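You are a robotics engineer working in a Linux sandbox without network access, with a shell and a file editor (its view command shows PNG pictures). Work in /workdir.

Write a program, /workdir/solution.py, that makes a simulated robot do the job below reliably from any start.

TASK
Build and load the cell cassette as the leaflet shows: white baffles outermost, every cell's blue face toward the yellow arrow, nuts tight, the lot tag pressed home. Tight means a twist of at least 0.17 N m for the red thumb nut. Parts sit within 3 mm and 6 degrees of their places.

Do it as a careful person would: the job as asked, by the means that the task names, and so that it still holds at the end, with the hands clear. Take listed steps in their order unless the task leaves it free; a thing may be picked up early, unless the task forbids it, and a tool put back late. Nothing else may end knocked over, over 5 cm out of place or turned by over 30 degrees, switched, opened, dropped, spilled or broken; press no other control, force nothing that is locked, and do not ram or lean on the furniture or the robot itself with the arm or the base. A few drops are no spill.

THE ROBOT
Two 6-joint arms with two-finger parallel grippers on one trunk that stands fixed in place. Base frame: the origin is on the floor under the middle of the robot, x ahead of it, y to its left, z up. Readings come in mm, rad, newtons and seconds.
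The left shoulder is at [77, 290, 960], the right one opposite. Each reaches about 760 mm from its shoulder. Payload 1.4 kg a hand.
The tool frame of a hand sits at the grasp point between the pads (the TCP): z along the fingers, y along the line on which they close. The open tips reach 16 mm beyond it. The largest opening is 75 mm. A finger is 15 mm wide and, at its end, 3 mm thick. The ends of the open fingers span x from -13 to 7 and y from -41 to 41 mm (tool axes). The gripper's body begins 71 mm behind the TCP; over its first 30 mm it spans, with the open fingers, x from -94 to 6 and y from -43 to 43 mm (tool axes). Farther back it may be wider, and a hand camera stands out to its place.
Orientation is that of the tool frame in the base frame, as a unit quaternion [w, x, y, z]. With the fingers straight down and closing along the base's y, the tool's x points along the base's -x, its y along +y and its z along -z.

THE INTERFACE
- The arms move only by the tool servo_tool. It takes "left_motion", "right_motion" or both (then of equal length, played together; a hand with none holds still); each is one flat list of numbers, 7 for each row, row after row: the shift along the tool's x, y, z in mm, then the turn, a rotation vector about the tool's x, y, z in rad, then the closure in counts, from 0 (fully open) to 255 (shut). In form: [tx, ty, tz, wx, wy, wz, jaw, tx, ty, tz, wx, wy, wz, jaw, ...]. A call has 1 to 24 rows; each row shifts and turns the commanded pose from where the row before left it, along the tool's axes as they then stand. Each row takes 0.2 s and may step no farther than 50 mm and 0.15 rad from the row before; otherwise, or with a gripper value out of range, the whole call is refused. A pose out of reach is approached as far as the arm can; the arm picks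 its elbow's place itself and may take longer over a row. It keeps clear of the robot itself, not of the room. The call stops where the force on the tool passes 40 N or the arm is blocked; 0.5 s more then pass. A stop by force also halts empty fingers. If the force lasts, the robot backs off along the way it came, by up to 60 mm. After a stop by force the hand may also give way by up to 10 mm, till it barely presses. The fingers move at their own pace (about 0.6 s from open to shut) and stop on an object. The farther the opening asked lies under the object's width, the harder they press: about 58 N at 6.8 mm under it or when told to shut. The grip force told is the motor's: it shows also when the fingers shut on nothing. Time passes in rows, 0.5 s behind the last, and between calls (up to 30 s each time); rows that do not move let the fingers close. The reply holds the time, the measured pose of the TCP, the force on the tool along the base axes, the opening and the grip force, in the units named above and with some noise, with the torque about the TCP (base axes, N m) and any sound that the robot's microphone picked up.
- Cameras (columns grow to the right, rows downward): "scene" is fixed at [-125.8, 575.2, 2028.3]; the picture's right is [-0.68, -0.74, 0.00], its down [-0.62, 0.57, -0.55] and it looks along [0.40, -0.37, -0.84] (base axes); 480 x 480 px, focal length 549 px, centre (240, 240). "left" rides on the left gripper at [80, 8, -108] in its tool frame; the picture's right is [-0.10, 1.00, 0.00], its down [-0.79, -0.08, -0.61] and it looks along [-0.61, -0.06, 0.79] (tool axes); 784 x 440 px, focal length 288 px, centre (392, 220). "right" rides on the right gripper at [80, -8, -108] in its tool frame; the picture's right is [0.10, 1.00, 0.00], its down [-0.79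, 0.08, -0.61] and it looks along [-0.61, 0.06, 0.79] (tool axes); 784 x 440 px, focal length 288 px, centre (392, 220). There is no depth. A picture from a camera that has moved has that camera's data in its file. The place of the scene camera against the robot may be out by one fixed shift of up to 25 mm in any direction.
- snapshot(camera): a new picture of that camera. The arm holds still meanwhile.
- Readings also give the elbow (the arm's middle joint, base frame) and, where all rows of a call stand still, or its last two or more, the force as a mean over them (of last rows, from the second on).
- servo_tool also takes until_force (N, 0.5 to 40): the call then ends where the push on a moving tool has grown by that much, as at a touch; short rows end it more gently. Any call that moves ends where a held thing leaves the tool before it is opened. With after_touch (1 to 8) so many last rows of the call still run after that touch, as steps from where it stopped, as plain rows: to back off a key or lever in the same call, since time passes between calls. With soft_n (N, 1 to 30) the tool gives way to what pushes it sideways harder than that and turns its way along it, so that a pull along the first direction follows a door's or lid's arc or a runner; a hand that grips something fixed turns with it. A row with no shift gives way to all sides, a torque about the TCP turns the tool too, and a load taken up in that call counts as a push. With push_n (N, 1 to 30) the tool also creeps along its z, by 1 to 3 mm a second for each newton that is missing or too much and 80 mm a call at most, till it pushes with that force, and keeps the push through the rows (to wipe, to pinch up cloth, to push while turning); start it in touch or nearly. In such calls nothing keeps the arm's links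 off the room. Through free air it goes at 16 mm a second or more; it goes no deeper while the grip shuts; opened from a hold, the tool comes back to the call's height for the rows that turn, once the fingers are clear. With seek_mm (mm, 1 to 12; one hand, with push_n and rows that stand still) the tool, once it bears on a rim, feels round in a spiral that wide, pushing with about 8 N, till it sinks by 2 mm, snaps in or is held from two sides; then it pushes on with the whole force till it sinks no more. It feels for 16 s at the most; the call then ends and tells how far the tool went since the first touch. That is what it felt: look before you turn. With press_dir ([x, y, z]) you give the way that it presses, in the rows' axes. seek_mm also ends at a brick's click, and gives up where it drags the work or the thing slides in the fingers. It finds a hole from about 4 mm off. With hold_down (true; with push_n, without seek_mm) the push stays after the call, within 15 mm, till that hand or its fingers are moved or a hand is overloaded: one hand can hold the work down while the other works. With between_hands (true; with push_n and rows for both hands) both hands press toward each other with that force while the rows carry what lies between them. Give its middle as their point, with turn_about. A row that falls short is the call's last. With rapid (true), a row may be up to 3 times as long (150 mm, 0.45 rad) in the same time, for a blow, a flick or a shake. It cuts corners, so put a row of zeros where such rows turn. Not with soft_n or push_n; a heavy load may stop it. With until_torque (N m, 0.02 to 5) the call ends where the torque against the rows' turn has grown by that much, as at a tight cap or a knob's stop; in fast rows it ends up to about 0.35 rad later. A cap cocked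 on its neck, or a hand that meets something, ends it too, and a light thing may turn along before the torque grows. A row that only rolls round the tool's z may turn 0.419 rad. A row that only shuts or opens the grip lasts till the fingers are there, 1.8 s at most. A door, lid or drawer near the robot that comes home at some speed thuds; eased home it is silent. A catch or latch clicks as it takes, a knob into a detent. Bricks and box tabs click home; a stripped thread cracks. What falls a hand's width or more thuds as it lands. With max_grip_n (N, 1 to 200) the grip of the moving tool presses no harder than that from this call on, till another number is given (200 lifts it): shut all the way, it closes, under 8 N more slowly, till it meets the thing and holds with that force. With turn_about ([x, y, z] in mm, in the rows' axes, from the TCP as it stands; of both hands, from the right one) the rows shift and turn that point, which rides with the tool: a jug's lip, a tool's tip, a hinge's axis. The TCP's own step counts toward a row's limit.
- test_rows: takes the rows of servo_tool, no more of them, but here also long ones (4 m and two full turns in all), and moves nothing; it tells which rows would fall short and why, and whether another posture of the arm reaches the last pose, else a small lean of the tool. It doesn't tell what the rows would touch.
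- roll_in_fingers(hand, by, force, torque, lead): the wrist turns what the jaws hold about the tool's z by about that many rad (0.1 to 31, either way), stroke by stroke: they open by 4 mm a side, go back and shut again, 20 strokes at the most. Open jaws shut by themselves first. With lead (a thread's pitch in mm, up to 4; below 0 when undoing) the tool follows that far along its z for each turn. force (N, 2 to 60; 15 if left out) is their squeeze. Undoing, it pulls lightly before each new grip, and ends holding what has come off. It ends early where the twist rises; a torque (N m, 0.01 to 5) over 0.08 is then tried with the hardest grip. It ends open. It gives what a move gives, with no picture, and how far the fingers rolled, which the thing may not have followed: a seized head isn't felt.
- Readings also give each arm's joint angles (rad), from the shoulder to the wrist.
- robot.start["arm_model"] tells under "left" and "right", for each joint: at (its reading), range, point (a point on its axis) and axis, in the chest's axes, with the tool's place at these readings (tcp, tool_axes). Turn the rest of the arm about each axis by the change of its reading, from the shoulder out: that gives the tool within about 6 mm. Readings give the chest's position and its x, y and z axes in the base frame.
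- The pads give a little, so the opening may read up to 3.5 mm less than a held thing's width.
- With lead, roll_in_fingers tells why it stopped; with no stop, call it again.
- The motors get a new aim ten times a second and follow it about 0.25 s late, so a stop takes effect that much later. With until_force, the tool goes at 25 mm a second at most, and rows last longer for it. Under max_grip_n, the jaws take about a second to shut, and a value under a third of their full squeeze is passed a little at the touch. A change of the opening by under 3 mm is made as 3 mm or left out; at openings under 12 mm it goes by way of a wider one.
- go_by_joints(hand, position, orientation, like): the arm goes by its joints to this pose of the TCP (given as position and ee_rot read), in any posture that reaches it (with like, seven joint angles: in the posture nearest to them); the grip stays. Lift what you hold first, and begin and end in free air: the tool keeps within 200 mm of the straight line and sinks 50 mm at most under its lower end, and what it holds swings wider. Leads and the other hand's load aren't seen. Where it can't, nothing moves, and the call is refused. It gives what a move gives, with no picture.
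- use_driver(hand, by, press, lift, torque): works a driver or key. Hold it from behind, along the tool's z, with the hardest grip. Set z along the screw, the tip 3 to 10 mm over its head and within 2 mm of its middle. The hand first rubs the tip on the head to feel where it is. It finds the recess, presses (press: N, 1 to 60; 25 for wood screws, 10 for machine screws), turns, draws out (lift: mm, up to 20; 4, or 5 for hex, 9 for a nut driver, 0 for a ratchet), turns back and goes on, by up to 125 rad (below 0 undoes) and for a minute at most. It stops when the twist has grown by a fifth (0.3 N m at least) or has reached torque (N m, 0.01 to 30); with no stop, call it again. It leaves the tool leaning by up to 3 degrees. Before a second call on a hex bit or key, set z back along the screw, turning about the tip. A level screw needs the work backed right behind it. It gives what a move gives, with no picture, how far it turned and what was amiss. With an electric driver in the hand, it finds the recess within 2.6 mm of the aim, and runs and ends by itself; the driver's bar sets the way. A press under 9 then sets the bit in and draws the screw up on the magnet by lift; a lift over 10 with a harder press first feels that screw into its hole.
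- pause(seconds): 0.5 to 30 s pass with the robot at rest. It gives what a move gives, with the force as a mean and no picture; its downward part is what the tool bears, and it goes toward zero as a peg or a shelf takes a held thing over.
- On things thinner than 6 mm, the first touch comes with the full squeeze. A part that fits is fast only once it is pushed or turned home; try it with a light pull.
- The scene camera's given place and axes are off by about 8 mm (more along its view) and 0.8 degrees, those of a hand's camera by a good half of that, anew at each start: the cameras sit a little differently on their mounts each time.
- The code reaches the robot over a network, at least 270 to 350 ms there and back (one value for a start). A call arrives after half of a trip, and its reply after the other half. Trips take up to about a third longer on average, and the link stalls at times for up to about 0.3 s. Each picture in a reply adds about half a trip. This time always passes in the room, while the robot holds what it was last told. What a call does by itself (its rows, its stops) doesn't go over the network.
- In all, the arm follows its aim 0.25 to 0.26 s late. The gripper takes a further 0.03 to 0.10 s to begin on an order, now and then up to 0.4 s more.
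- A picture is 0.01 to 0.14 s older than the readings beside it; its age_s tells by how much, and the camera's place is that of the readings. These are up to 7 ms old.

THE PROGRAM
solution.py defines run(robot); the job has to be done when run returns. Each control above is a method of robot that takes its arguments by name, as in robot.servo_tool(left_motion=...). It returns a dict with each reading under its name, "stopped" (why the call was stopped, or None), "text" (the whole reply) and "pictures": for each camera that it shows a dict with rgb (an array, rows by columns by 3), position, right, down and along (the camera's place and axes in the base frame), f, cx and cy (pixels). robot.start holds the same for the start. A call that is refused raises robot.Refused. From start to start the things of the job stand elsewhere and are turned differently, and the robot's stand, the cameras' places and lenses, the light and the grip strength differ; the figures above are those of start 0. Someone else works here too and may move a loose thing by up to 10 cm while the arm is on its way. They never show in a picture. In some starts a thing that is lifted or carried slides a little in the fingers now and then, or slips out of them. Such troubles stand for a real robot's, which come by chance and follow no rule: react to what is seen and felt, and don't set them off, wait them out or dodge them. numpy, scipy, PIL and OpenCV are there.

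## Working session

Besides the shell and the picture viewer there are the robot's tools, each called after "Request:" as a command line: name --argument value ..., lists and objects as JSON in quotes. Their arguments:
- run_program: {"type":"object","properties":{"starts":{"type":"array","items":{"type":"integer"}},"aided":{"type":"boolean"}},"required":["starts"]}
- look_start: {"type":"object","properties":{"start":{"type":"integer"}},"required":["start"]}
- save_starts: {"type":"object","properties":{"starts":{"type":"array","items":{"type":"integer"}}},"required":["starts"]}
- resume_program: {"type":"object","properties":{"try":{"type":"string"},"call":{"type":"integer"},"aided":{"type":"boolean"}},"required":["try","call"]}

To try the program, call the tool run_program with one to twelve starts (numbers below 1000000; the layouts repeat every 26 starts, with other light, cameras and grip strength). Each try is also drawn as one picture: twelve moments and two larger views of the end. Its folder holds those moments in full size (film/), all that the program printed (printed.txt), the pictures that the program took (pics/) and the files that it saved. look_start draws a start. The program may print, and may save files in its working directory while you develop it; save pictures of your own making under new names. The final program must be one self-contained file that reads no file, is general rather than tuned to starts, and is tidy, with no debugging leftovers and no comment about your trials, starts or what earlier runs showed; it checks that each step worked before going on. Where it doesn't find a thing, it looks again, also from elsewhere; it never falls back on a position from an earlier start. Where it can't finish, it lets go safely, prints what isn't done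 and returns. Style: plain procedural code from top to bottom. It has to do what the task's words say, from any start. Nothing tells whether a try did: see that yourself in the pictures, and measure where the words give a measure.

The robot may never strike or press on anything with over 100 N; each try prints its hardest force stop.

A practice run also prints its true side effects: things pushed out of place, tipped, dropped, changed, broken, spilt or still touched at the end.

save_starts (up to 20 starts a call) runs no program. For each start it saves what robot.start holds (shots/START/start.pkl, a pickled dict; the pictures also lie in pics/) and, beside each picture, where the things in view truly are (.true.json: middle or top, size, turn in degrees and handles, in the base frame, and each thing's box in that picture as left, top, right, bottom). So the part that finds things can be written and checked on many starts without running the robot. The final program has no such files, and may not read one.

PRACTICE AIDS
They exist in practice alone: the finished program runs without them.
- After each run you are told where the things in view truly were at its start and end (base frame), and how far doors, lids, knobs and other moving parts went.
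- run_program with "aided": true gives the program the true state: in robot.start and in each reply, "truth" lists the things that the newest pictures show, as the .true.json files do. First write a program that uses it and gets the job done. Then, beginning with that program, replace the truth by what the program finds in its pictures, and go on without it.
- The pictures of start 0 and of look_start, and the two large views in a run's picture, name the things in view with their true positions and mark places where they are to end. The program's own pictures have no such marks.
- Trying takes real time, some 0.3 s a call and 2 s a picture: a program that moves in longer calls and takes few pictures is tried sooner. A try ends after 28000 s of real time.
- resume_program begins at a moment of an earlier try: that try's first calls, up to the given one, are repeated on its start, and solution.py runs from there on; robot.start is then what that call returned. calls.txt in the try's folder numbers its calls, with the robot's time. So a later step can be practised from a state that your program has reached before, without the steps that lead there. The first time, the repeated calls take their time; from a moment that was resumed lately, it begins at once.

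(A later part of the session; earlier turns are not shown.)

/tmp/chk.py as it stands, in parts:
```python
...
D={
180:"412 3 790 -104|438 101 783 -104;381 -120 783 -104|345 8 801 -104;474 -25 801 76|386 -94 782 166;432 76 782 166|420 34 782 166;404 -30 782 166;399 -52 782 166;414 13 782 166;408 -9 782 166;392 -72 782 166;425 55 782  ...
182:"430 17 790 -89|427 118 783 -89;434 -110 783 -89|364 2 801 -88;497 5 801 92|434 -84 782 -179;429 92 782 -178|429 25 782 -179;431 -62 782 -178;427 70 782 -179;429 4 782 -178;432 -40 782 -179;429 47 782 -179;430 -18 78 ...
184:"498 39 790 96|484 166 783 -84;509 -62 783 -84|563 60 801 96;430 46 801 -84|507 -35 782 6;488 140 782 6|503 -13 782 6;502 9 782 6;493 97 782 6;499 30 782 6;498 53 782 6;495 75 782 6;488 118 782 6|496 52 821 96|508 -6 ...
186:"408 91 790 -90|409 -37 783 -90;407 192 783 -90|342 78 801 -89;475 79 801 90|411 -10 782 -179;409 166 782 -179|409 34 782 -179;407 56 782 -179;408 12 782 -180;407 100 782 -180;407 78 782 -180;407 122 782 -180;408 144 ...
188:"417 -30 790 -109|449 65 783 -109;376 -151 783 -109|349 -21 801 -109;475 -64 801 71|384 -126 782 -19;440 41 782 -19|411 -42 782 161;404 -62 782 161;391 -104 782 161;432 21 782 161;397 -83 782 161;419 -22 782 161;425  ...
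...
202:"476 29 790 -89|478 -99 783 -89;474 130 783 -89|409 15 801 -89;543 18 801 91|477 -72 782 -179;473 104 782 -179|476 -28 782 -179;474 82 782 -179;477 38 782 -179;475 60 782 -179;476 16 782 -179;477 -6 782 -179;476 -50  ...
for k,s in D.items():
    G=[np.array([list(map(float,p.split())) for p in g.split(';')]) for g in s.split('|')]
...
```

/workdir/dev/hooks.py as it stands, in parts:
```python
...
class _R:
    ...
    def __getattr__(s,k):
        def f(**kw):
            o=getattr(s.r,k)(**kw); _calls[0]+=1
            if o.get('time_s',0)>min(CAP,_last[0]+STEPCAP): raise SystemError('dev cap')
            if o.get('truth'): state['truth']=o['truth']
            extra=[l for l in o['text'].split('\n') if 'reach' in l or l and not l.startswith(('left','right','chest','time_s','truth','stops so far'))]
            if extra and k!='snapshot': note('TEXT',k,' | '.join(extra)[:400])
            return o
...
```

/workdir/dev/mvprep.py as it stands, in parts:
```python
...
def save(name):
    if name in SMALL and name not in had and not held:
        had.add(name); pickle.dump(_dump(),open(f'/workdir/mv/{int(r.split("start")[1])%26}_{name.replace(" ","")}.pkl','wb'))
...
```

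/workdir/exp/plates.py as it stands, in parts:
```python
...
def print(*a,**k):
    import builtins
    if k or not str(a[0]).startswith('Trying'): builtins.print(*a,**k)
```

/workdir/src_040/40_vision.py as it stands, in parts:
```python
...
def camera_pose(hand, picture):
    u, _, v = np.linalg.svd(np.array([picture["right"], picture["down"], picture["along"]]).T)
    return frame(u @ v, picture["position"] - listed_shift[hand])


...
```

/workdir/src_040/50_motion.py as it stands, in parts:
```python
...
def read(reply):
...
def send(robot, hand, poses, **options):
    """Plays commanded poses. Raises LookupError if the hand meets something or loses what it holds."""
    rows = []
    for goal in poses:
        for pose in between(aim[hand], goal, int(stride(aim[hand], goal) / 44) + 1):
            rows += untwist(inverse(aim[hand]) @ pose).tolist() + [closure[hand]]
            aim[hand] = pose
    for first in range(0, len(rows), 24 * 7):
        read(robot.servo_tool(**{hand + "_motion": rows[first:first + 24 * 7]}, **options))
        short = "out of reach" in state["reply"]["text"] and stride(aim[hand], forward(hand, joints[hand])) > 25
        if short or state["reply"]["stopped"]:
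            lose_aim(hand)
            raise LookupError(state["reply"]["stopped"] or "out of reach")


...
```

View /workdir/v/last.png

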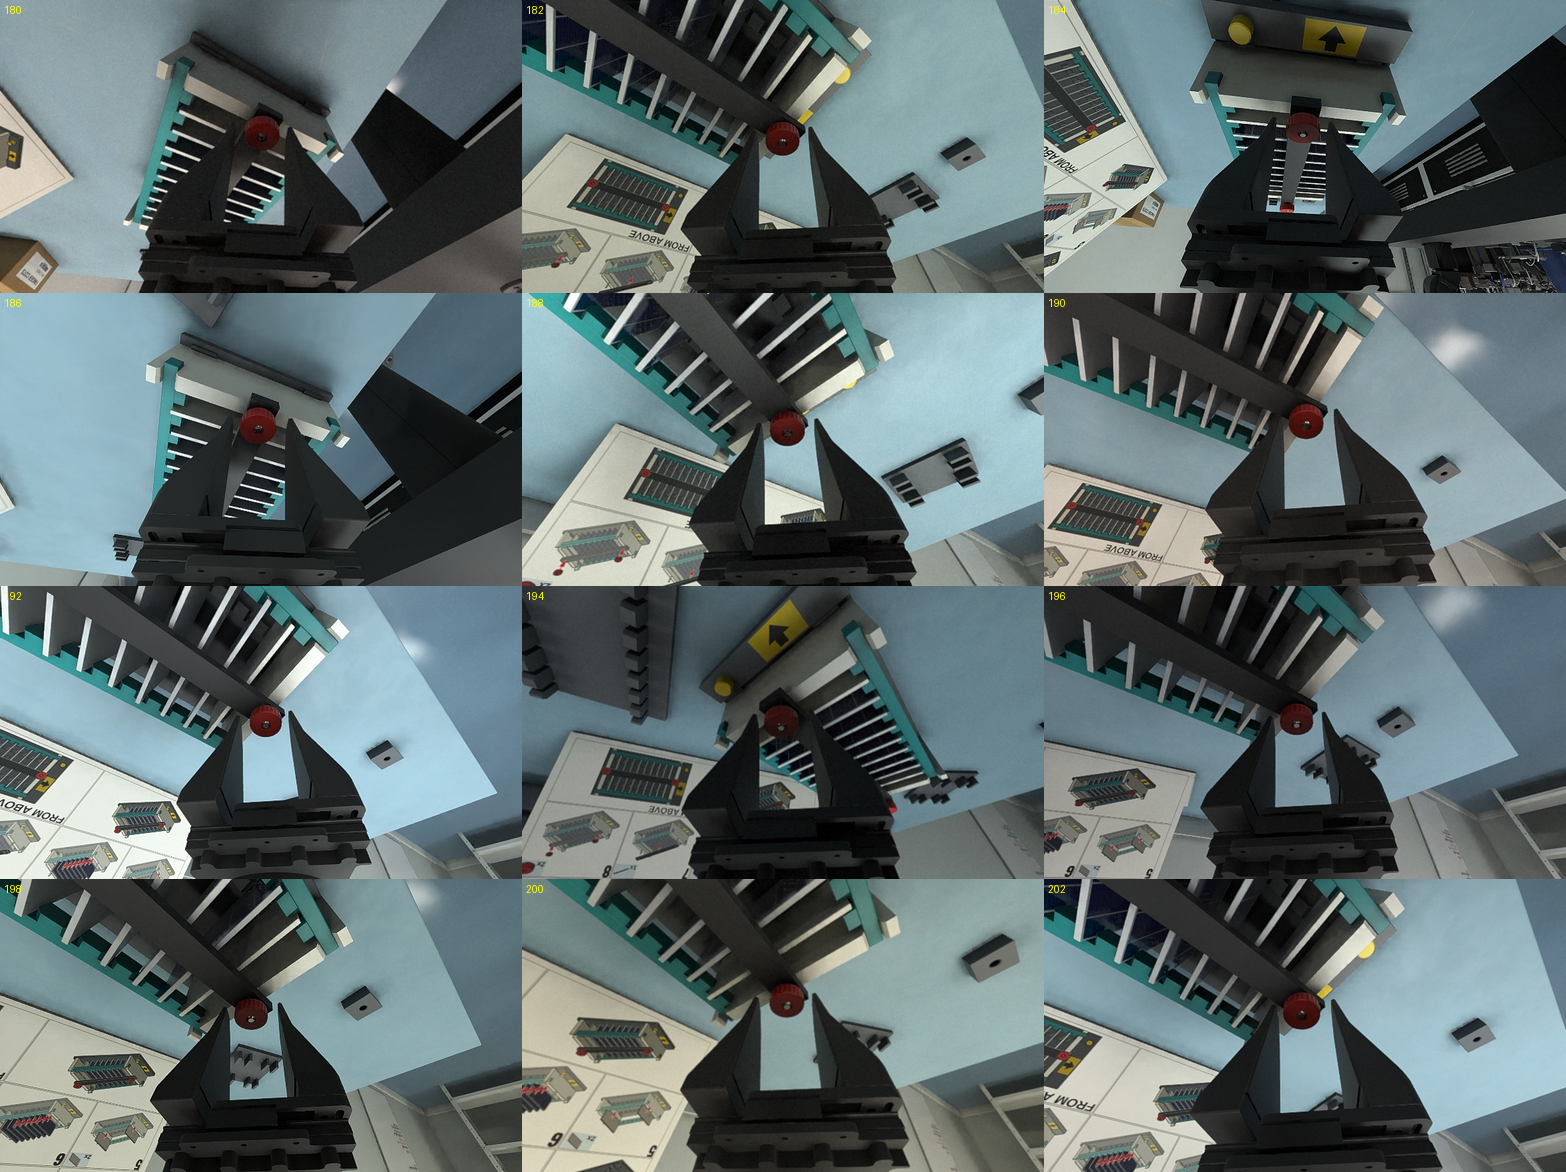

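```bash
cd /workdir && cat > /tmp/crops.py <<'EOF'
import glob,json,io,contextlib
import numpy as np, cv2
with contextlib.redirect_stdout(io.StringIO()): exec(open('/tmp/chk.py').read().split("for k,s in D")[0])
def num(f): return int(f.split('/')[-1].split('_')[0])
rows=[]
for k,s in D.items():
    b=np.array(list(map(float,s.split('|')[0].split()))); a=np.radians(b[3]); R=np.array([[np.cos(a),-np.sin(a)],[np.sin(a),np.cos(a)]])
    fs=sorted(glob.glob(f'/workdir/runs/040_start{k}/pics/*t.json'),key=num)[::-1]
    cells=[]
    for (x,y,z),col in (((-141.3,-55.3,760),'y'),((-114,0,833),'r'),((114,0,833),'r')):
        P=np.r_[b[:2]+R@(x+13,y),z]; got=np.zeros((170,170,3),np.uint8)
        for f in fs:
            j=json.load(open(f)); d=P-j['position']; w=d@j['along']
            if not 40<w<(260 if col=='y' else 170): continue
            u,v=int(j['cx']+j['f']*(d@j['right'])/w),int(j['cy']+j['f']*(d@j['down'])/w)
            if not(50<u<734 and 50<v<390): continue
            im=cv2.imread(f[:-4]+'png'); c=im[v-45:v+45,u-45:u+45].astype(int)
            hsv=cv2.cvtColor(c.astype(np.uint8),cv2.COLOR_BGR2HSV)
            m=((hsv[...,1]>120)&(hsv[...,2]>40)&((abs(hsv[...,0].astype(int)-27)<9) if col=='y' else ((hsv[...,0]<8)|(hsv[...,0]>172))))
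            if m.sum()<0.8*np.pi*((8 if col=='y' else 12)*j['f']/w)**2: continue
            yy,xx=np.nonzero(m); u,v=np.clip(u-45+int(np.median(xx)),50,734),np.clip(v-45+int(np.median(yy)),50,390)
            got=cv2.resize(im[v-50:v+50,u-50:u+50],(170,170),interpolation=cv2.INTER_CUBIC); got=np.clip(got*(110/max(60,got.mean())),0,255).astype(np.uint8)
            cv2.putText(got,f'{k} {num(f)}/{num(fs[0])}',(2,12),0,0.42,(0,255,0),1); break
        cells.append(got)
    rows.append(np.hstack(cells))
cv2.imwrite('/workdir/v/crops.png',np.vstack([np.hstack(rows[i:i+3]) for i in range(0,12,3)]))
EOF
python /tmp/crops.py
python - <<'EOF'
import glob,json,numpy as np
num=lambda f:int(f.split('/')[-1].split('_')[0])
fs=sorted(glob.glob('/workdir/runs/040_start190/pics/*t.json'),key=num)
print(json.load(open(fs[20])).keys(), len(fs))
for f in fs[8:150]:
    j=json.load(open(f)); print(f.split('/')[-1][:-5], np.round(j['position']).astype(int).tolist(), end=' | ')
EOF
```

```text
dict_keys(['position', 'right', 'down', 'along', 'f', 'cx', 'cy', 'age_s']) 309
024_right [223, -344, 1096] | 027_right [298, -500, 1051] | 030_left [246, 194, 924] | 033_left [357, 173, 906] | 037_left [359, 170, 878] | 042_left [359, 173, 875] | 046_left [358, 553, 875] | 057_left [356, 552, 908] | 060_left [246, 193, 927] | 063_right [284, -71, 925] | 067_right [281, -70, 893] | 072_right [278, -69, 894] | 075_right [446, -342, 894] | 085_right [449, -342, 923] | 089_left [463, 145, 915] | 092_left [464, 137, 887] | 108_left [416, 133, 916] | 111_left [242, 195, 926] | 116_right [329, 19, 846] | 119_right [331, 38, 823] | 124_right [330, 34, 819] | 127_right [505, -480, 822] | 137_right [493, -496, 839] | 140_right [435, -358, 898] | 143_right [548, -373, 947] | 148_right [556, -356, 919] | 152_right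 [555, -358, 915] | 156_right [314, -191, 780] | 158_left [282, 156, 869] | 162_right [319, -194, 772] | 167_right [319, -192, 772] | 170_right [320, -190, 766] | 177_right [317, -191, 762] | 178_left [282, 156, 869] | 183_right [291, -201, 802] | 186_right [352, -180, 926] | 189_right [359, -180, 898] | 203_right [350, -176, 920] | 204_left [282, 156, 869] | 207_left [505, 204, 811] | 211_left [569, 217, 799] | 218_left [458, 152, 899] | 222_left [603, 195, 940] | 225_left [606, 180, 909] | 229_left [605, 176, 901] | 236_left [338, 284, 943] | 242_left [295, 383, 897] | 251_left [317, 406, 948] | 253_right [481, -127, 820] | 258_right [503, -129, 797] | 262_right [499, -129, 793] | 264_right [251, -516, 809] | 273_right [234, -523, 818] | 276_left [451, 433, 954] | 279_left [460, 428, 910] | 284_left [457, 426, 904] | 286_left [297, 244, 991] | 288_right [387, -101, 895] | 292_left [298, 238, 982] | 294_left [298, 238, 984] | 305_left [297, 236, 907] | 309_left [297, 236, 907] | 310_right [387, -100, 894] | 315_left [298, 237, 906] | 316_right [387, -100, 894] | 322_left [297, 236, 906] | 324_left [296, 238, 989] | 326_right [392, -115, 897] | 330_left [298, 239, 981] | 341_left [297, 236, 909] | 345_left [297, 236, 908] | 346_right [393, -116, 900] | 351_left [297, 236, 908] | 352_right [394, -116, 900] | 357_left [296, 236, 907] | 360_left [296, 236, 992] | 362_right [396, -116, 912] | 364_left [297, 238, 982] | 375_left [296, 235, 910] | 379_left [296, 235, 910] | 380_right [396, -117, 912] | 386_left [296, 236, 909] | 387_right [396, -117, 913] | 392_left [296, 236, 909] | 394_left [295, 237, 994] | 395_right [396, -117, 913] | 399_left [298, 239, 985] | 410_left [296, 235, 908] | 414_left [296, 236, 908] | 415_right [396, -118, 914] | 420_left [296, 236, 908] | 421_right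 [396, -118, 914] | 426_left [295, 235, 908] | 430_left [457, 425, 968] | 434_left [456, 430, 958] | 438_left [455, 428, 948] | 440_left [455, 427, 931] | 447_left [456, 426, 886] | 452_left [446, 429, 939] | 454_left [452, 433, 940] | 459_left [460, 428, 911] | 463_left [458, 426, 902] | 467_left [285, 22, 998] | 469_right [321, -326, 964] | 473_left [284, 11, 985] | 475_left [283, 12, 985] | 489_left [281, 9, 890] | 494_left [269, 6, 942] | 496_left [438, 479, 882] | 500_left [459, 485, 870] | 504_left [455, 481, 862] | 506_left [278, 246, 953] | 509_right [387, -111, 899] | 513_left [279, 238, 944] | 517_left [280, 240, 944] | 527_left [278, 237, 868] | 531_left [278, 237, 866] | 532_right [389, -110, 899] | 538_left [278, 237, 864] | 539_right [389, -109, 899] | 544_left [278, 237, 862] | 546_left [277, 236, 947] | 548_right [397, -117, 905] | 550_left [279, 240, 938] | 560_left [278, 237, 862] | 564_left [278, 238, 860] | 565_right [397, -117, 906] | 571_left [278, 238, 857] | 572_right [398, -117, 906] | 577_left [278, 238, 854] | 579_left [278, 240, 939] | 581_right [398, -118, 958] | 585_left [275, 238, 928] | 595_left [276, 236, 850] | 599_left [276, 236, 845] | 602_right [396, -118, 866] | 608_left [276, 237, 822] | 613_left [262, 232, 866] | 615_left [335, 440, 917] | 619_left [337, 446, 897] | 623_left [334, 444, 896] | 628_left [364, 198, 973] | 
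```

View /workdir/v/crops.png

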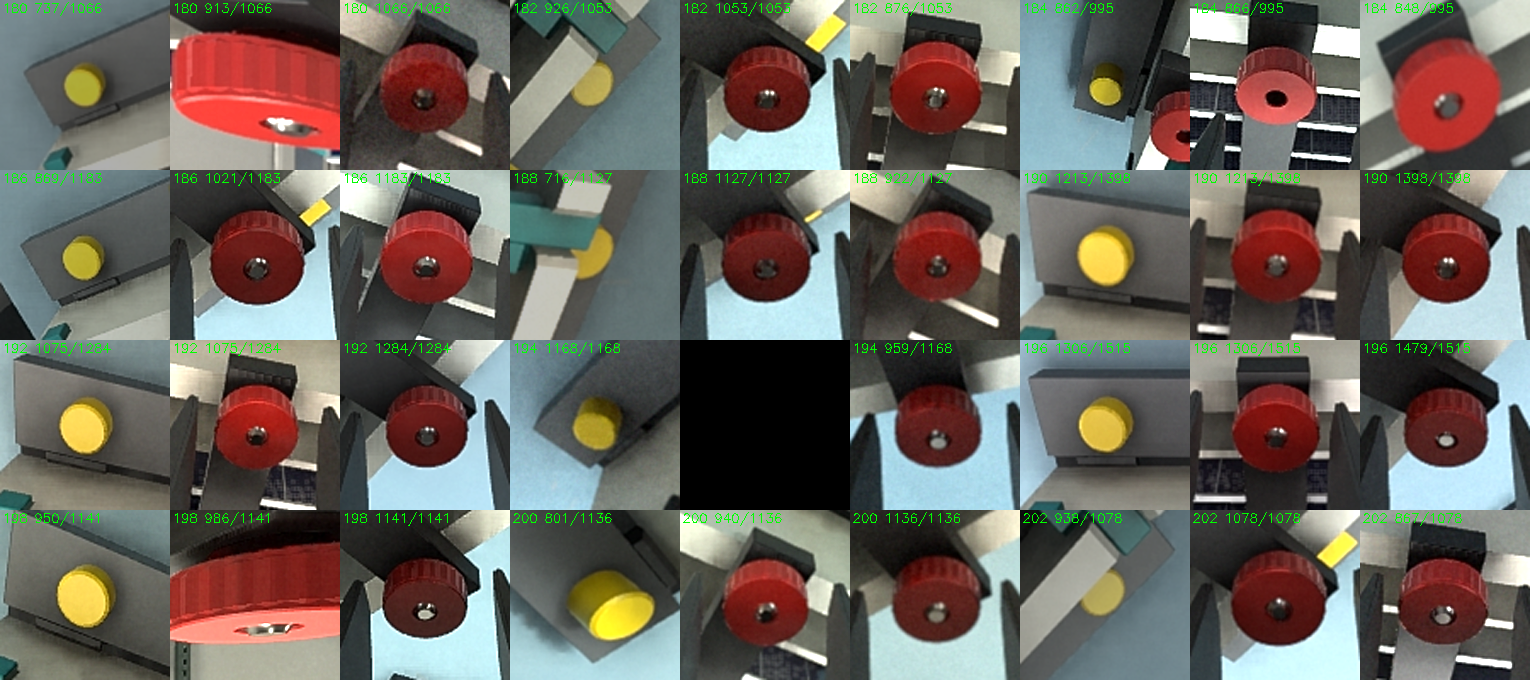

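```bash
cd /workdir && python - <<'EOF'
import glob,json,numpy as np
from PIL import Image,ImageDraw
num=lambda f:int(f.split('/')[-1].split('_')[0])
P='/workdir/runs/040_start190/pics/'
fs=sorted(glob.glob(P+'*t.json'),key=num)
for f in fs[150:]:
    j=json.load(open(f)); print(f.split('/')[-1][:-5].replace('_left','L').replace('_right','R'), *np.round(j['position']).astype(int).tolist(), end=' | ')
names=['305_left','310_right','420_left','421_right','577_left','572_right']
W=Image.new('RGB',(2*784,3*440))
for i,n in enumerate(names):
    im=Image.open(P+n+'.png').convert('RGB'); ImageDraw.Draw(im).text((4,4),n,fill=(255,255,0)); W.paste(im,((i%2)*784,(i//2)*440))
W.save('/workdir/v/a.png')
EOF
```

```text
630R 16 -118 926 | 633L 360 190 956 | 638L 359 190 928 | 643L 359 193 981 | 646L 436 281 918 | 650L 436 281 889 | 654L 435 279 888 | 657L 492 194 964 | 660R 139 -127 911 | 664L 492 187 951 | 667L 492 187 944 | 671L 492 188 940 | 672R 138 -128 911 | 678L 492 191 928 | 683L 491 194 978 | 685L 397 584 909 | 689L 382 433 791 | 698L 399 574 971 | 700R 460 -124 930 | 704R 467 -136 912 | 708R 464 -137 914 | 710R 293 16 968 | 712L 442 358 874 | 716R 294 11 957 | 725R 293 12 895 | 730R 280 12 945 | 733L 337 243 983 | 737L 335 234 948 | 755L 317 115 977 | 757R 476 -104 915 | 762R 483 -115 891 | 766R 481 -119 892 | 769R 278 61 943 | 771L 312 416 863 | 774R 280 59 934 | 782R 279 60 872 | 787R 264 56 918 | 789R 322 -187 961 | 792R 325 -189 932 | 796R 320 -191 938 | 799R 320 -86 982 | 801L 391 263 872 | 804R 319 -88 975 | 812R 318 -87 914 | 817R 312 -86 965 | 819R 449 -151 962 | 823R 452 -156 932 | 827R 450 -158 933 | 829R 322 -63 983 | 830L 392 261 872 | 834R 321 -66 978 | 843R 319 -65 915 | 848R 314 -65 966 | 850R 426 -155 962 | 853R 429 -161 931 | 857R 428 -163 933 | 859R 321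 -43 983 | 861L 331 307 868 | 865R 318 -44 976 | 873R 316 -44 913 | 878R 309 -47 962 | 880R 374 -147 940 | 883R 381 -158 911 | 887R 379 -159 917 | 890R 301 -23 965 | 891L 330 308 867 | 895R 299 -25 954 | 904R 298 -24 893 | 909R 288 -24 944 | 911R 397 -142 941 | 915R 401 -151 911 | 919R 400 -155 915 | 921R 301 -4 963 | 923L 327 349 867 | 927R 298 -2 959 | 929R 299 -3 957 | 937R 296 -4 896 | 943R 283 -6 946 | 945R 352 -151 939 | 949R 360 -164 911 | 953R 359 -167 920 | 955R 301 18 966 | 956L 326 350 867 | 960R 295 19 959 | 968R 294 18 896 | 973R 284 16 944 | 975R 330 -160 940 | 979R 339 -170 911 | 983R 335 -172 919 | 985R 297 41 965 | 987L 314 398 863 | 992R 293 41 956 | 1000R 293 41 896 | 1005R 284 39 945 | 1007L 355 516 907 | 1011L 364 515 875 | 1015L 361 515 872 | 1019L 414 101 987 | 1021R 141 -177 1007 | 1025L 408 96 962 | 1027L 409 96 962 | 1032L 407 94 943 | 1036L 408 93 935 | 1041L 407 98 986 | 1045R 370 -312 908 | 1048R 374 -317 876 | 1052R 371 -317 878 | 1056R 326 -105 968 | 1058L 446 223 862 | 1062R 326 -108 965 | 1064R 325 -108 963 | 1067R 325 -109 954 | 1070R 326 -110 951 | 1075R 322 -110 1008 | 1078R 440 -199 979 | 1080R 440 -198 953 | 1089R 440 -199 955 | 1097R 441 -197 956 | 1104R 442 -198 955 | 1112R 440 -199 955 | 1119R 441 -198 955 | 1126R 439 -198 955 | 1133R 441 -198 953 | 1140R 441 -199 953 | 1148R 440 -198 951 | 1155R 439 -199 952 | 1162R 441 -199 952 | 1169R 440 -198 952 | 1176R 440 -197 952 | 1183R 439 -198 952 | 1190R 440 -197 950 | 1205R 439 -198 948 | 1213R 440 -199 951 | 1239R 430 -275 866 | 1242R 436 -294 836 | 1247R 437 -294 836 | 1250R 313 30 926 | 1252L 249 394 913 | 1256R 304 26 921 | 1260R 303 26 907 | 1265R 292 20 952 | 1271L 325 74 984 | 1273L 325 64 959 | 1282L 325 66 960 | 1290L 324 69 960 | 1298L 326 68 959 | 1305L 324 71 959 | 1314L 326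 67 958 | 1323L 326 67 957 | 1333L 325 68 958 | 1340L 325 69 957 | 1347L 326 68 957 | 1354L 325 67 955 | 1361L 325 69 955 | 1370L 323 68 955 | 1377L 324 68 954 | 1385L 324 69 953 | 1392L 325 69 953 | 1398L 324 69 954 | 
```

View /workdir/v/a.png

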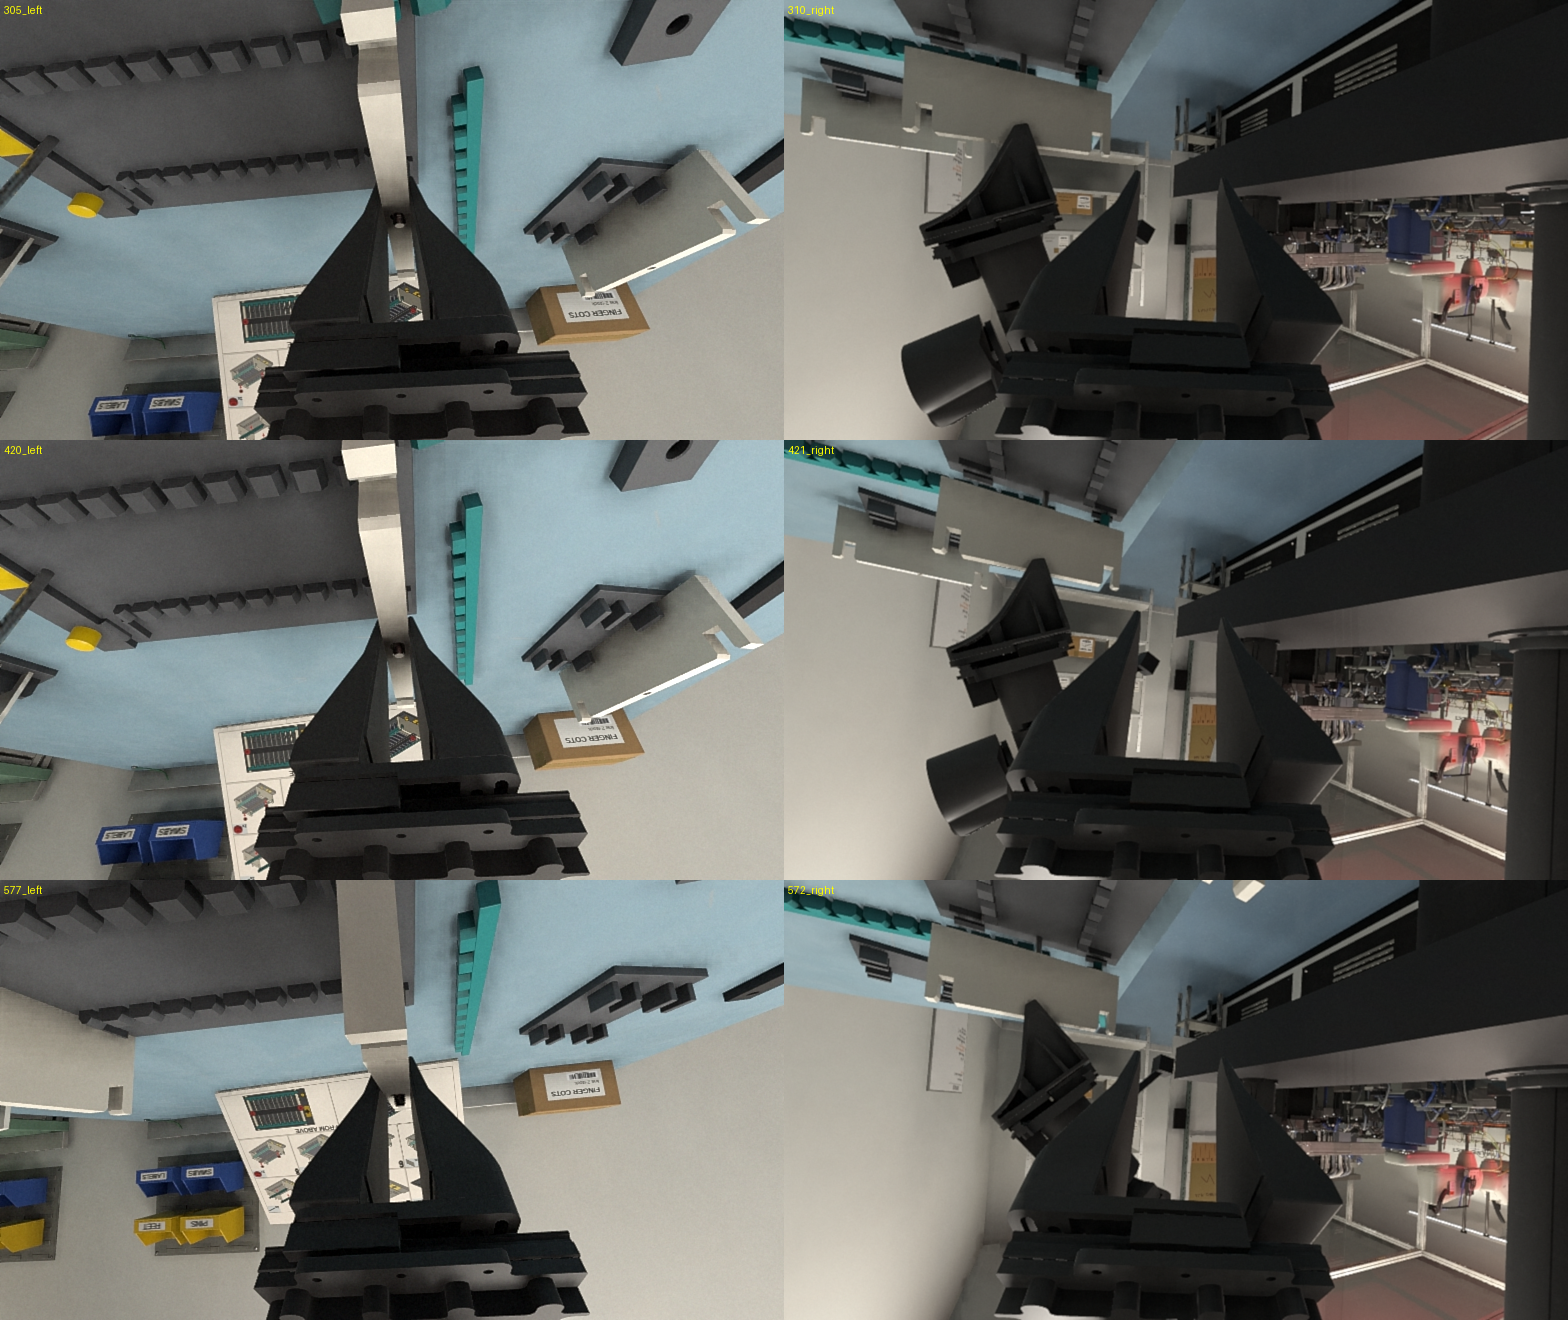

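```bash
cd /workdir && python - <<'EOF'
from PIL import Image,ImageDraw
P='/workdir/runs/040_start190/pics/'
names=['251_left','286_left','294_left','309_left','341_left','426_left']
W=Image.new('RGB',(2*700,3*393))
for i,n in enumerate(names):
    im=Image.open(P+n+'.png').convert('RGB').resize((700,393),Image.LANCZOS); ImageDraw.Draw(im).text((4,4),n,fill=(255,255,0)); W.paste(im,((i%2)*700,(i//2)*393))
W.save('/workdir/v/a.png')
EOF
sed -n '95,140p' src/20_shapes.py
```

```text
    boxes = np.array([(hull.min_bound, hull.max_bound) for hull in hulls])
    return {"at": at[keep], "along": along[keep], "normals": normals[keep], "probes": probes[keep],
            "paint": paint[keep], "smooth": smooth[keep], "planes": planes, "boxes": boxes,
            "low": boxes.min((0, 1)), "high": boxes.max((0, 1)), "solids": [hull.points for hull in hulls],
            "skin": np.concatenate([skin(hull.points, 2.5 * step) for hull in hulls])}


def base_model():
    solids = [(box(-156, 130, -84, 84, 0, 10), "dark"), (box(-156, -126, -84, 84, 10, 16), "dark")]
    for k in (-1, 1):
        solids += [(t, None) for t in teeth(35 * k, 45 * k, 10, 20)]
        solids.append((rod(STUD * k, 3, 10, STUD_TOP - 0.9, 16), None))
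        for x in (-STUD, STUD):
            solids.append((tooth(x + 6.5, x + 11.5, 48 * k, 72 * k, 10, 16, 2.5, 0, 3), None))
            solids.append((tooth(x - 11.5, x - 6.5, 48 * k, 72 * k, 10, 16, 0, 2.5, 3), None))
    label = [(-154, -5, 16.1), (-128, -5, 16.1), (-128, 45.4, 16.1), (-154, 45.4, 16.1)]
    return model(solids, [(label, "yellow"), (circle(*TAG_HOLE, 16.1, 4.4, 12), None)])


def finger_model(k):
    """A finger whose pad lies in the plane y = 0 and whose back is on the side k."""
    tip = [(7.3, 3, 14.5), (7.3, 0, 14.8), (-3.9, 3, 14.7), (-3.9, 0, 15), (-16.7, 0, 0.3), (-16.7, 3, 0.3)]
    knuckle = [(7.4, 7.7, -12.6), (7.4, 0, -12.6), (-28.4, 0.8, -12.6)]
    root = [(7.6, 25.2, -54.9), (7.3, 25.4, -65.9), (7.3, 0, -65.9), (-57, 25.2, -66.6), (-67, 3.3, -55), (-67, 3.3, -66)]
    return model([(np.array(solid) * (1, k, 1), "dark") for solid in (tip + knuckle, knuckle + root)], step=2, sharp=-2)


STUD, STUD_TOP, PITCH, TAG_HOLE = 114.0, 101.0, 22.0, (-141.3, -55.3)
UP, UNDER, FRONT, BACK = (0, 0, 1), (0, 0, -1), (-1, 0, 0), (1, 0, 0)
PALE = {UP: "white", UNDER: "white", FRONT: "grey", BACK: "grey"}
MODELS = {
    "base": base_model(),
    "rack": model([(slab(104, 70, 0, 8), "dark")]
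                  + [(t, None) for k in (-1, 1) for t in teeth(40 * k, 50 * k, 8, 30, bevel=0)]),
    "stand": model([(slab(45, 60, 0, 8), "dark")] + [(box(x + 6.5 * i, x + 12.5 * i, 28 * k, 52 * k, 8, 23.5), "dark")
                                                     for x, i, k in itertools.product((-27, 27), (-1, 1), (-1, 1))]),
    "block": model([(slab(18, 18, 0, 16), "dark")], [(circle(0, 0, 16.1, 4.9, 12), None)], step=3),
    "end plate": model([(solid, PALE) for solid in (
        slab(6, 84, 0, 44), across(tooth(-65, 65, -6, 6, 44, 66, 2, 2, 3)), across(tooth(76, 84, -6, 6, 44, 66, 2, 0, 3)),
        across(tooth(-84, -76, -6, 6, 44, 66, 0, 2, 3)))], [(circle(0, 0, 66.1, 3.8, 12), None)], step=3),
    "comb": model([(solid, "teal") for solid in [box(-124, 124, -8.9, 0.6, 0, 14)] + teeth(0.6, 9, 0, 14, 101.5)], step=3),
    "cell": model([(slab(1.5, 64, 0, 64), {**PALE, FRONT: "blue"})], step=3),
    "baffle": model([(slab(1.5, 64, 0, 64), PALE)], step=3),
    "bar": model([(slab(128, 11, 0, 10), "dark")], [(circle(k * STUD, 0, 10.1, 3.8, 12), None) for k in (-1, 1)]),
    "nut": model([(rod(0, 12.5, 5, 14), "red"), (rod(0, 6.5, 0, 5, 16), None)],
                 [(circle(0, 0, 14.1, 3.7, 12), None)], step=3),
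```

View /workdir/v/a.png

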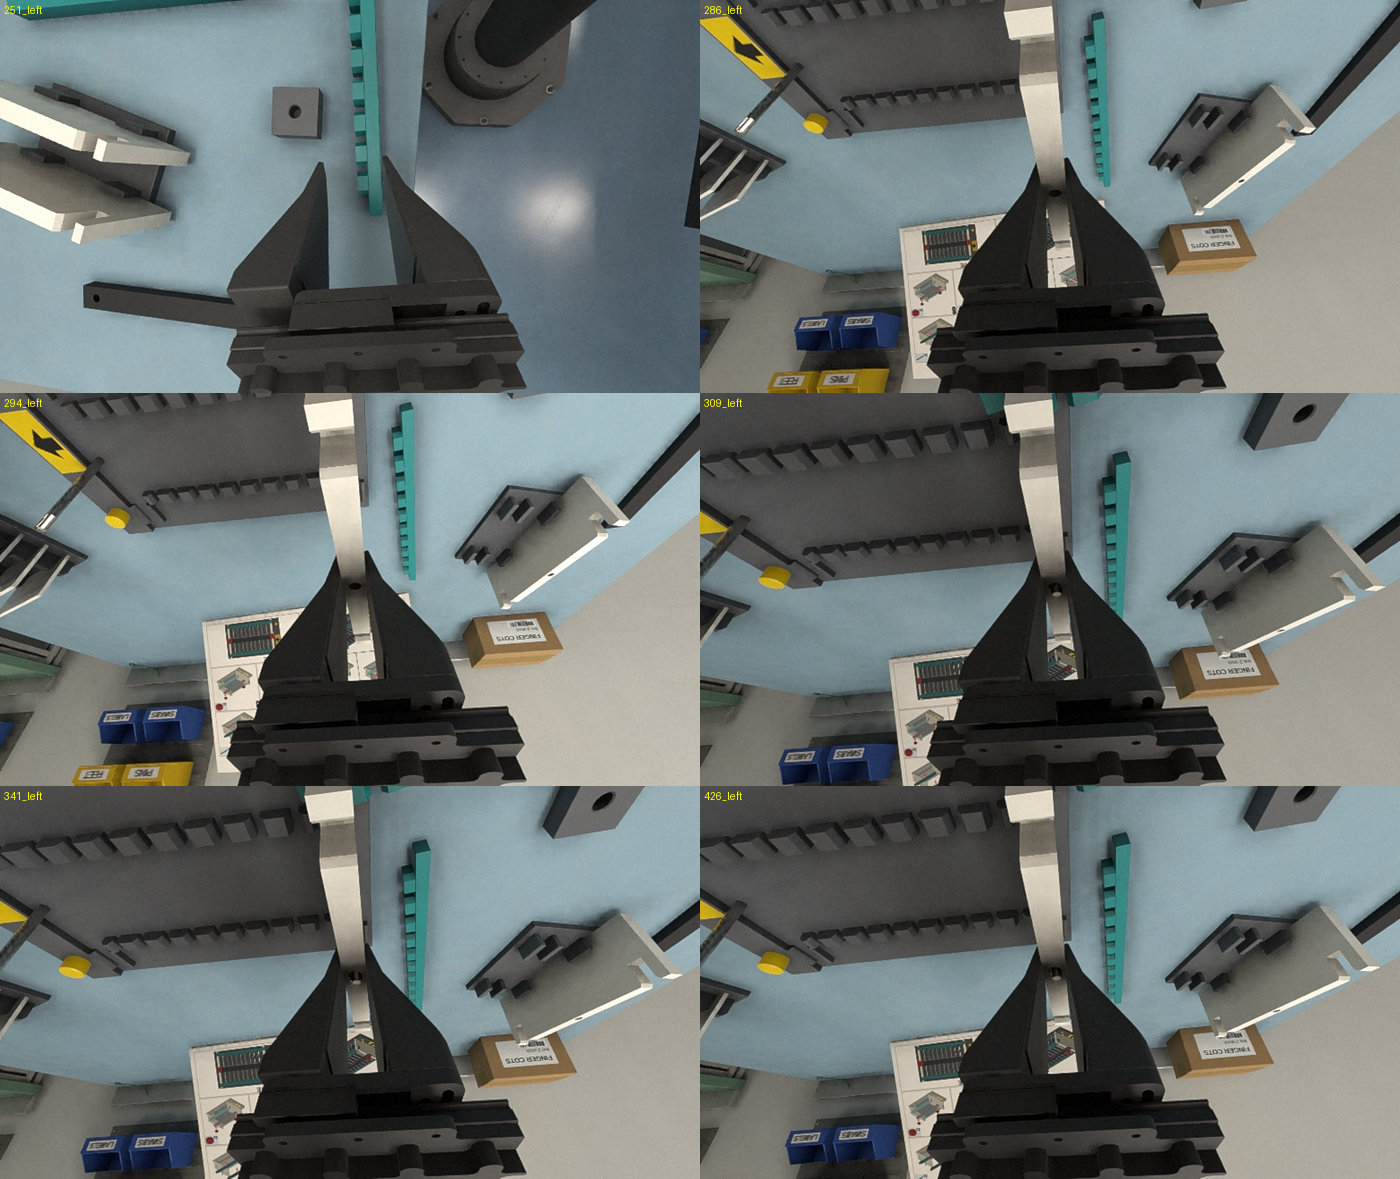

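```bash
cd /workdir && python - <<'EOF'
from PIL import Image,ImageDraw
P='/workdir/runs/040_start190/'
names=['225_left','229_left','236_left','242_left']
W=Image.new('RGB',(2*700,2*393+466))
for i,n in enumerate(names):
    im=Image.open(P+'pics/'+n+'.png').convert('RGB').resize((700,393),Image.LANCZOS); ImageDraw.Draw(im).text((4,4),n,fill=(255,255,0)); W.paste(im,((i%2)*700,(i//2)*393))
for i,n in enumerate(['05_687s','06_1047s','07_1290s']):
    im=Image.open(P+'film/'+n+'.png').convert('RGB'); s=im.size[0]/480
    W.paste(im.crop([int(v*s) for v in (40,190,300,450)]).resize((466,466),Image.LANCZOS),(i*466,786))
W.save('/workdir/v/a.png')
EOF
```

```text
(no output)
```

View /workdir/v/a.png

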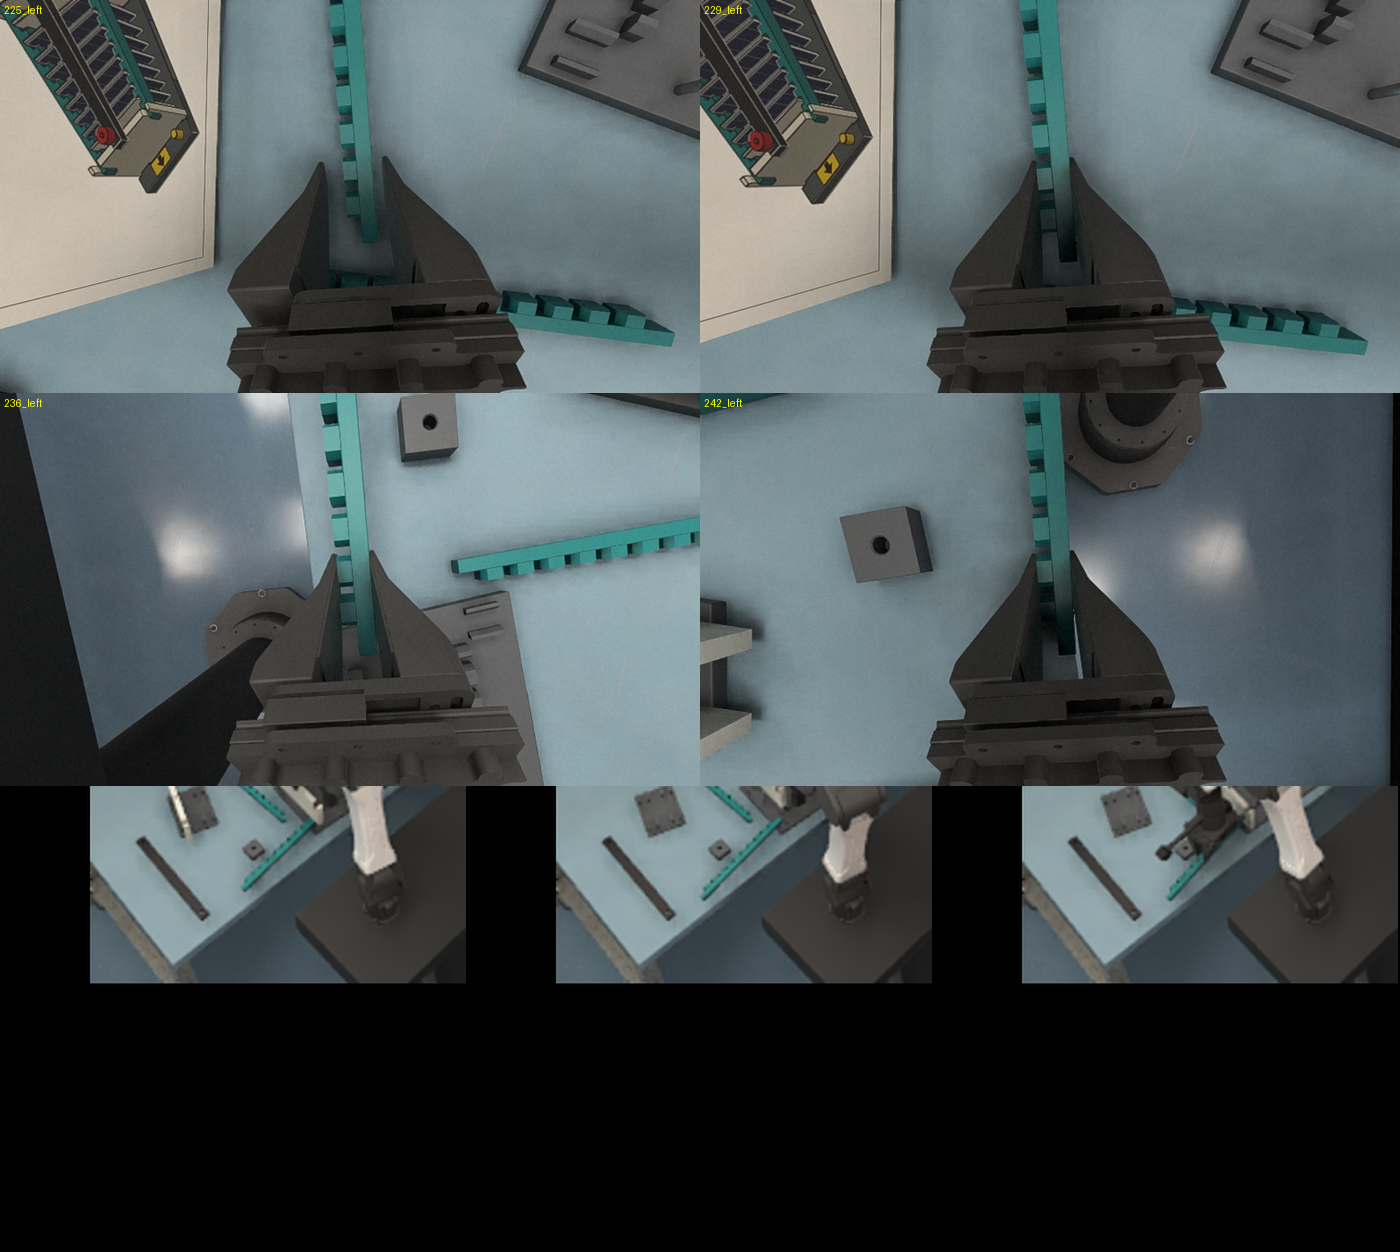

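```bash
cd /workdir && python - <<'EOF'
from PIL import Image,ImageDraw
P='/workdir/runs/040_start190/'
names=['204_left','207_left','211_left','218_left','222_left','253_right']
W=Image.new('RGB',(2*700,3*393))
for i,n in enumerate(names):
    im=Image.open(P+'pics/'+n+'.png').convert('RGB').resize((700,393),Image.LANCZOS); ImageDraw.Draw(im).text((4,4),n,fill=(255,255,0)); W.paste(im,((i%2)*700,(i//2)*393))
W.save('/workdir/v/a.png')
EOF
sed -n '192,250p' runs/040_start190/calls.txt | tr '\n' ';' | sed 's/servo_tool/m/g; s/snapshot/PIC/g'; cat dev/hooks.py | sed -n '42,100p'; cat build.py
```

```text
192 484.8 s m;193 486.6 s m;194 487.0 s PIC;195 493.9 s m;196 499.5 s m;197 501.0 s m;198 504.3 s m;199 508.1 s m;200 508.5 s PIC;201 510.8 s m;202 514.1 s m;203 522.3 s m;204 526.3 s m;205 526.7 s PIC;206 529.8 s m;207 532.5 s m;208 534.6 s m;209 535.6 s m;210 537.5 s m;211 538.5 s m;212 540.0 s m;213 542.3 s m;214 542.6 s PIC;215 552.9 s m;216 553.2 s PIC;217 555.4 s m;218 557.9 s m;219 560.3 s m;220 560.7 s PIC;221 563.1 s m;222 564.6 s m;223 566.7 s m;224 567.0 s PIC;225 573.5 s m;226 573.8 s PIC;227 579.0 s m;228 581.1 s m;229 582.2 s m;230 583.7 s m;231 584.7 s m;232 586.2 s m;233 588.5 s m;234 588.8 s PIC;235 601.9 s m;236 604.0 s m;237 604.4 s PIC;238 606.9 s m;239 609.4 s m;240 609.8 s PIC;241 612.9 s m;242 614.4 s m;243 616.5 s m;244 616.8 s PIC;245 621.9 s m;246 622.2 s PIC;247 629.0 s m;248 629.4 s PIC;249 633.0 s m;250 635.4 s m;_TN={'cell':'solar','baffle':'baffle','end plate':'end plate','comb':'comb','bar':'bar','nut':'nut','tag':'tag'}
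def _truth():
    T=state.get('truth') or []
    if isinstance(T,dict): T=T.get('things') or sum([v if isinstance(v,list) else [] for v in T.values()],[])
    b=[t for t in T if t['name']=='cassette base']
    if b: state['tb']=b[0]
    if 'tb' not in state or 'base' not in shape: return
    b=state['tb']; B=on_table(*b['centre'][:2],b['yaw']*DEG)@shift(13)
    for n in shape:
        if kind(n) in _TN and (parent[n] in HANDS or parent[n]=='base' and n not in done):
            me=carry(inverse(world('base')),middle(n)); c=[(carry(inverse(B),t['centre']),t) for t in T if _TN[kind(n)] in t['name']]
            if c:
                p,t=min(c,key=lambda c:norm(c[0]-me))
                if norm(p[:2])<200 and norm(p-me)<40: note('   TRUE',n,p.round(1),'err',(me-p).round(1),'tilt',t.get('tilt'))
def trace(view,label=''):
    try: _truth()
    except Exception as e: note('truth?',repr(e))
    im=cv2.resize(view['rgb'],None,fx=2,fy=2,interpolation=cv2.INTER_CUBIC); im=(255*(im/max(1,np.percentile(view['rgb'],99.5))).clip(0,1)**.7).astype(np.uint8)
    for i,n in enumerate(n for n in shape if n.split()[0] not in HANDS):
        uv=project(view,carry(inverse(world(view['hand']+' eye'))@world(n),visible(view,n)['at']))
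        for u,v in uv: cv2.circle(im,(int(((u+.5)*2-.5)*16),int(((v+.5)*2-.5)*16)),14,[(255,0,0),(0,255,0),(255,0,255)][i%3],-1,cv2.LINE_AA,4)
    im=im[::-1,::-1,::-1].copy(); cv2.putText(im,f"{view['call']} {view['hand']} {label}",(8,30),0,1,(0,255,255),2)
    cv2.imwrite(f"ov_{view['call']:04d}.jpg",im,[cv2.IMWRITE_JPEG_QUALITY,85])
class _R:
    def __init__(s,r): s.r=r; s.start=r.start; s.Refused=r.Refused
    def __getattr__(s,k):
        def f(**kw):
            o=getattr(s.r,k)(**kw); _calls[0]+=1
            if o.get('time_s',0)>min(CAP,_last[0]+STEPCAP): raise SystemError('dev cap')
            if o.get('truth'): state['truth']=o['truth']
            extra=[l for l in o['text'].split('\n') if 'reach' in l or l and not l.startswith(('left','right','chest','time_s','truth','stops so far'))]
            if extra and k!='snapshot': note('TEXT',k,' | '.join(extra)[:400])
            return o
        return f
"""build.py [exp.py] [state file to embed for resume_program]"""
import glob,sys,gzip,base64,pickle
src=''.join(open(f).read() for f in sorted(glob.glob('src/*.py')))
src+=open('dev/hooks.py').read()
for a in sys.argv[1:]:
    if a.endswith('.py'): src+='\n'+open(a).read()
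    else:
        raw=(gzip.open if a.endswith('.gz') else open)(a,'rb').read(); n=int(a.split('/')[-1].split('_')[1])
        src+=f'\nimport base64,zlib\n_load(pickle.loads(zlib.decompress(base64.b64decode({base64.b64encode(__import__("zlib").compress(raw))!r})))); _calls[0]={n}\n'
        src+='wake=survey=lambda robot: None\n'
src+='''
_run=run
def run(robot):
    import traceback
    try: _run(_R(robot))
    except Exception: print(traceback.format_exc()[-60:]); note(traceback.format_exc())
'''
compile(src,'solution.py','exec'); open('solution.py','w').write(src)
```

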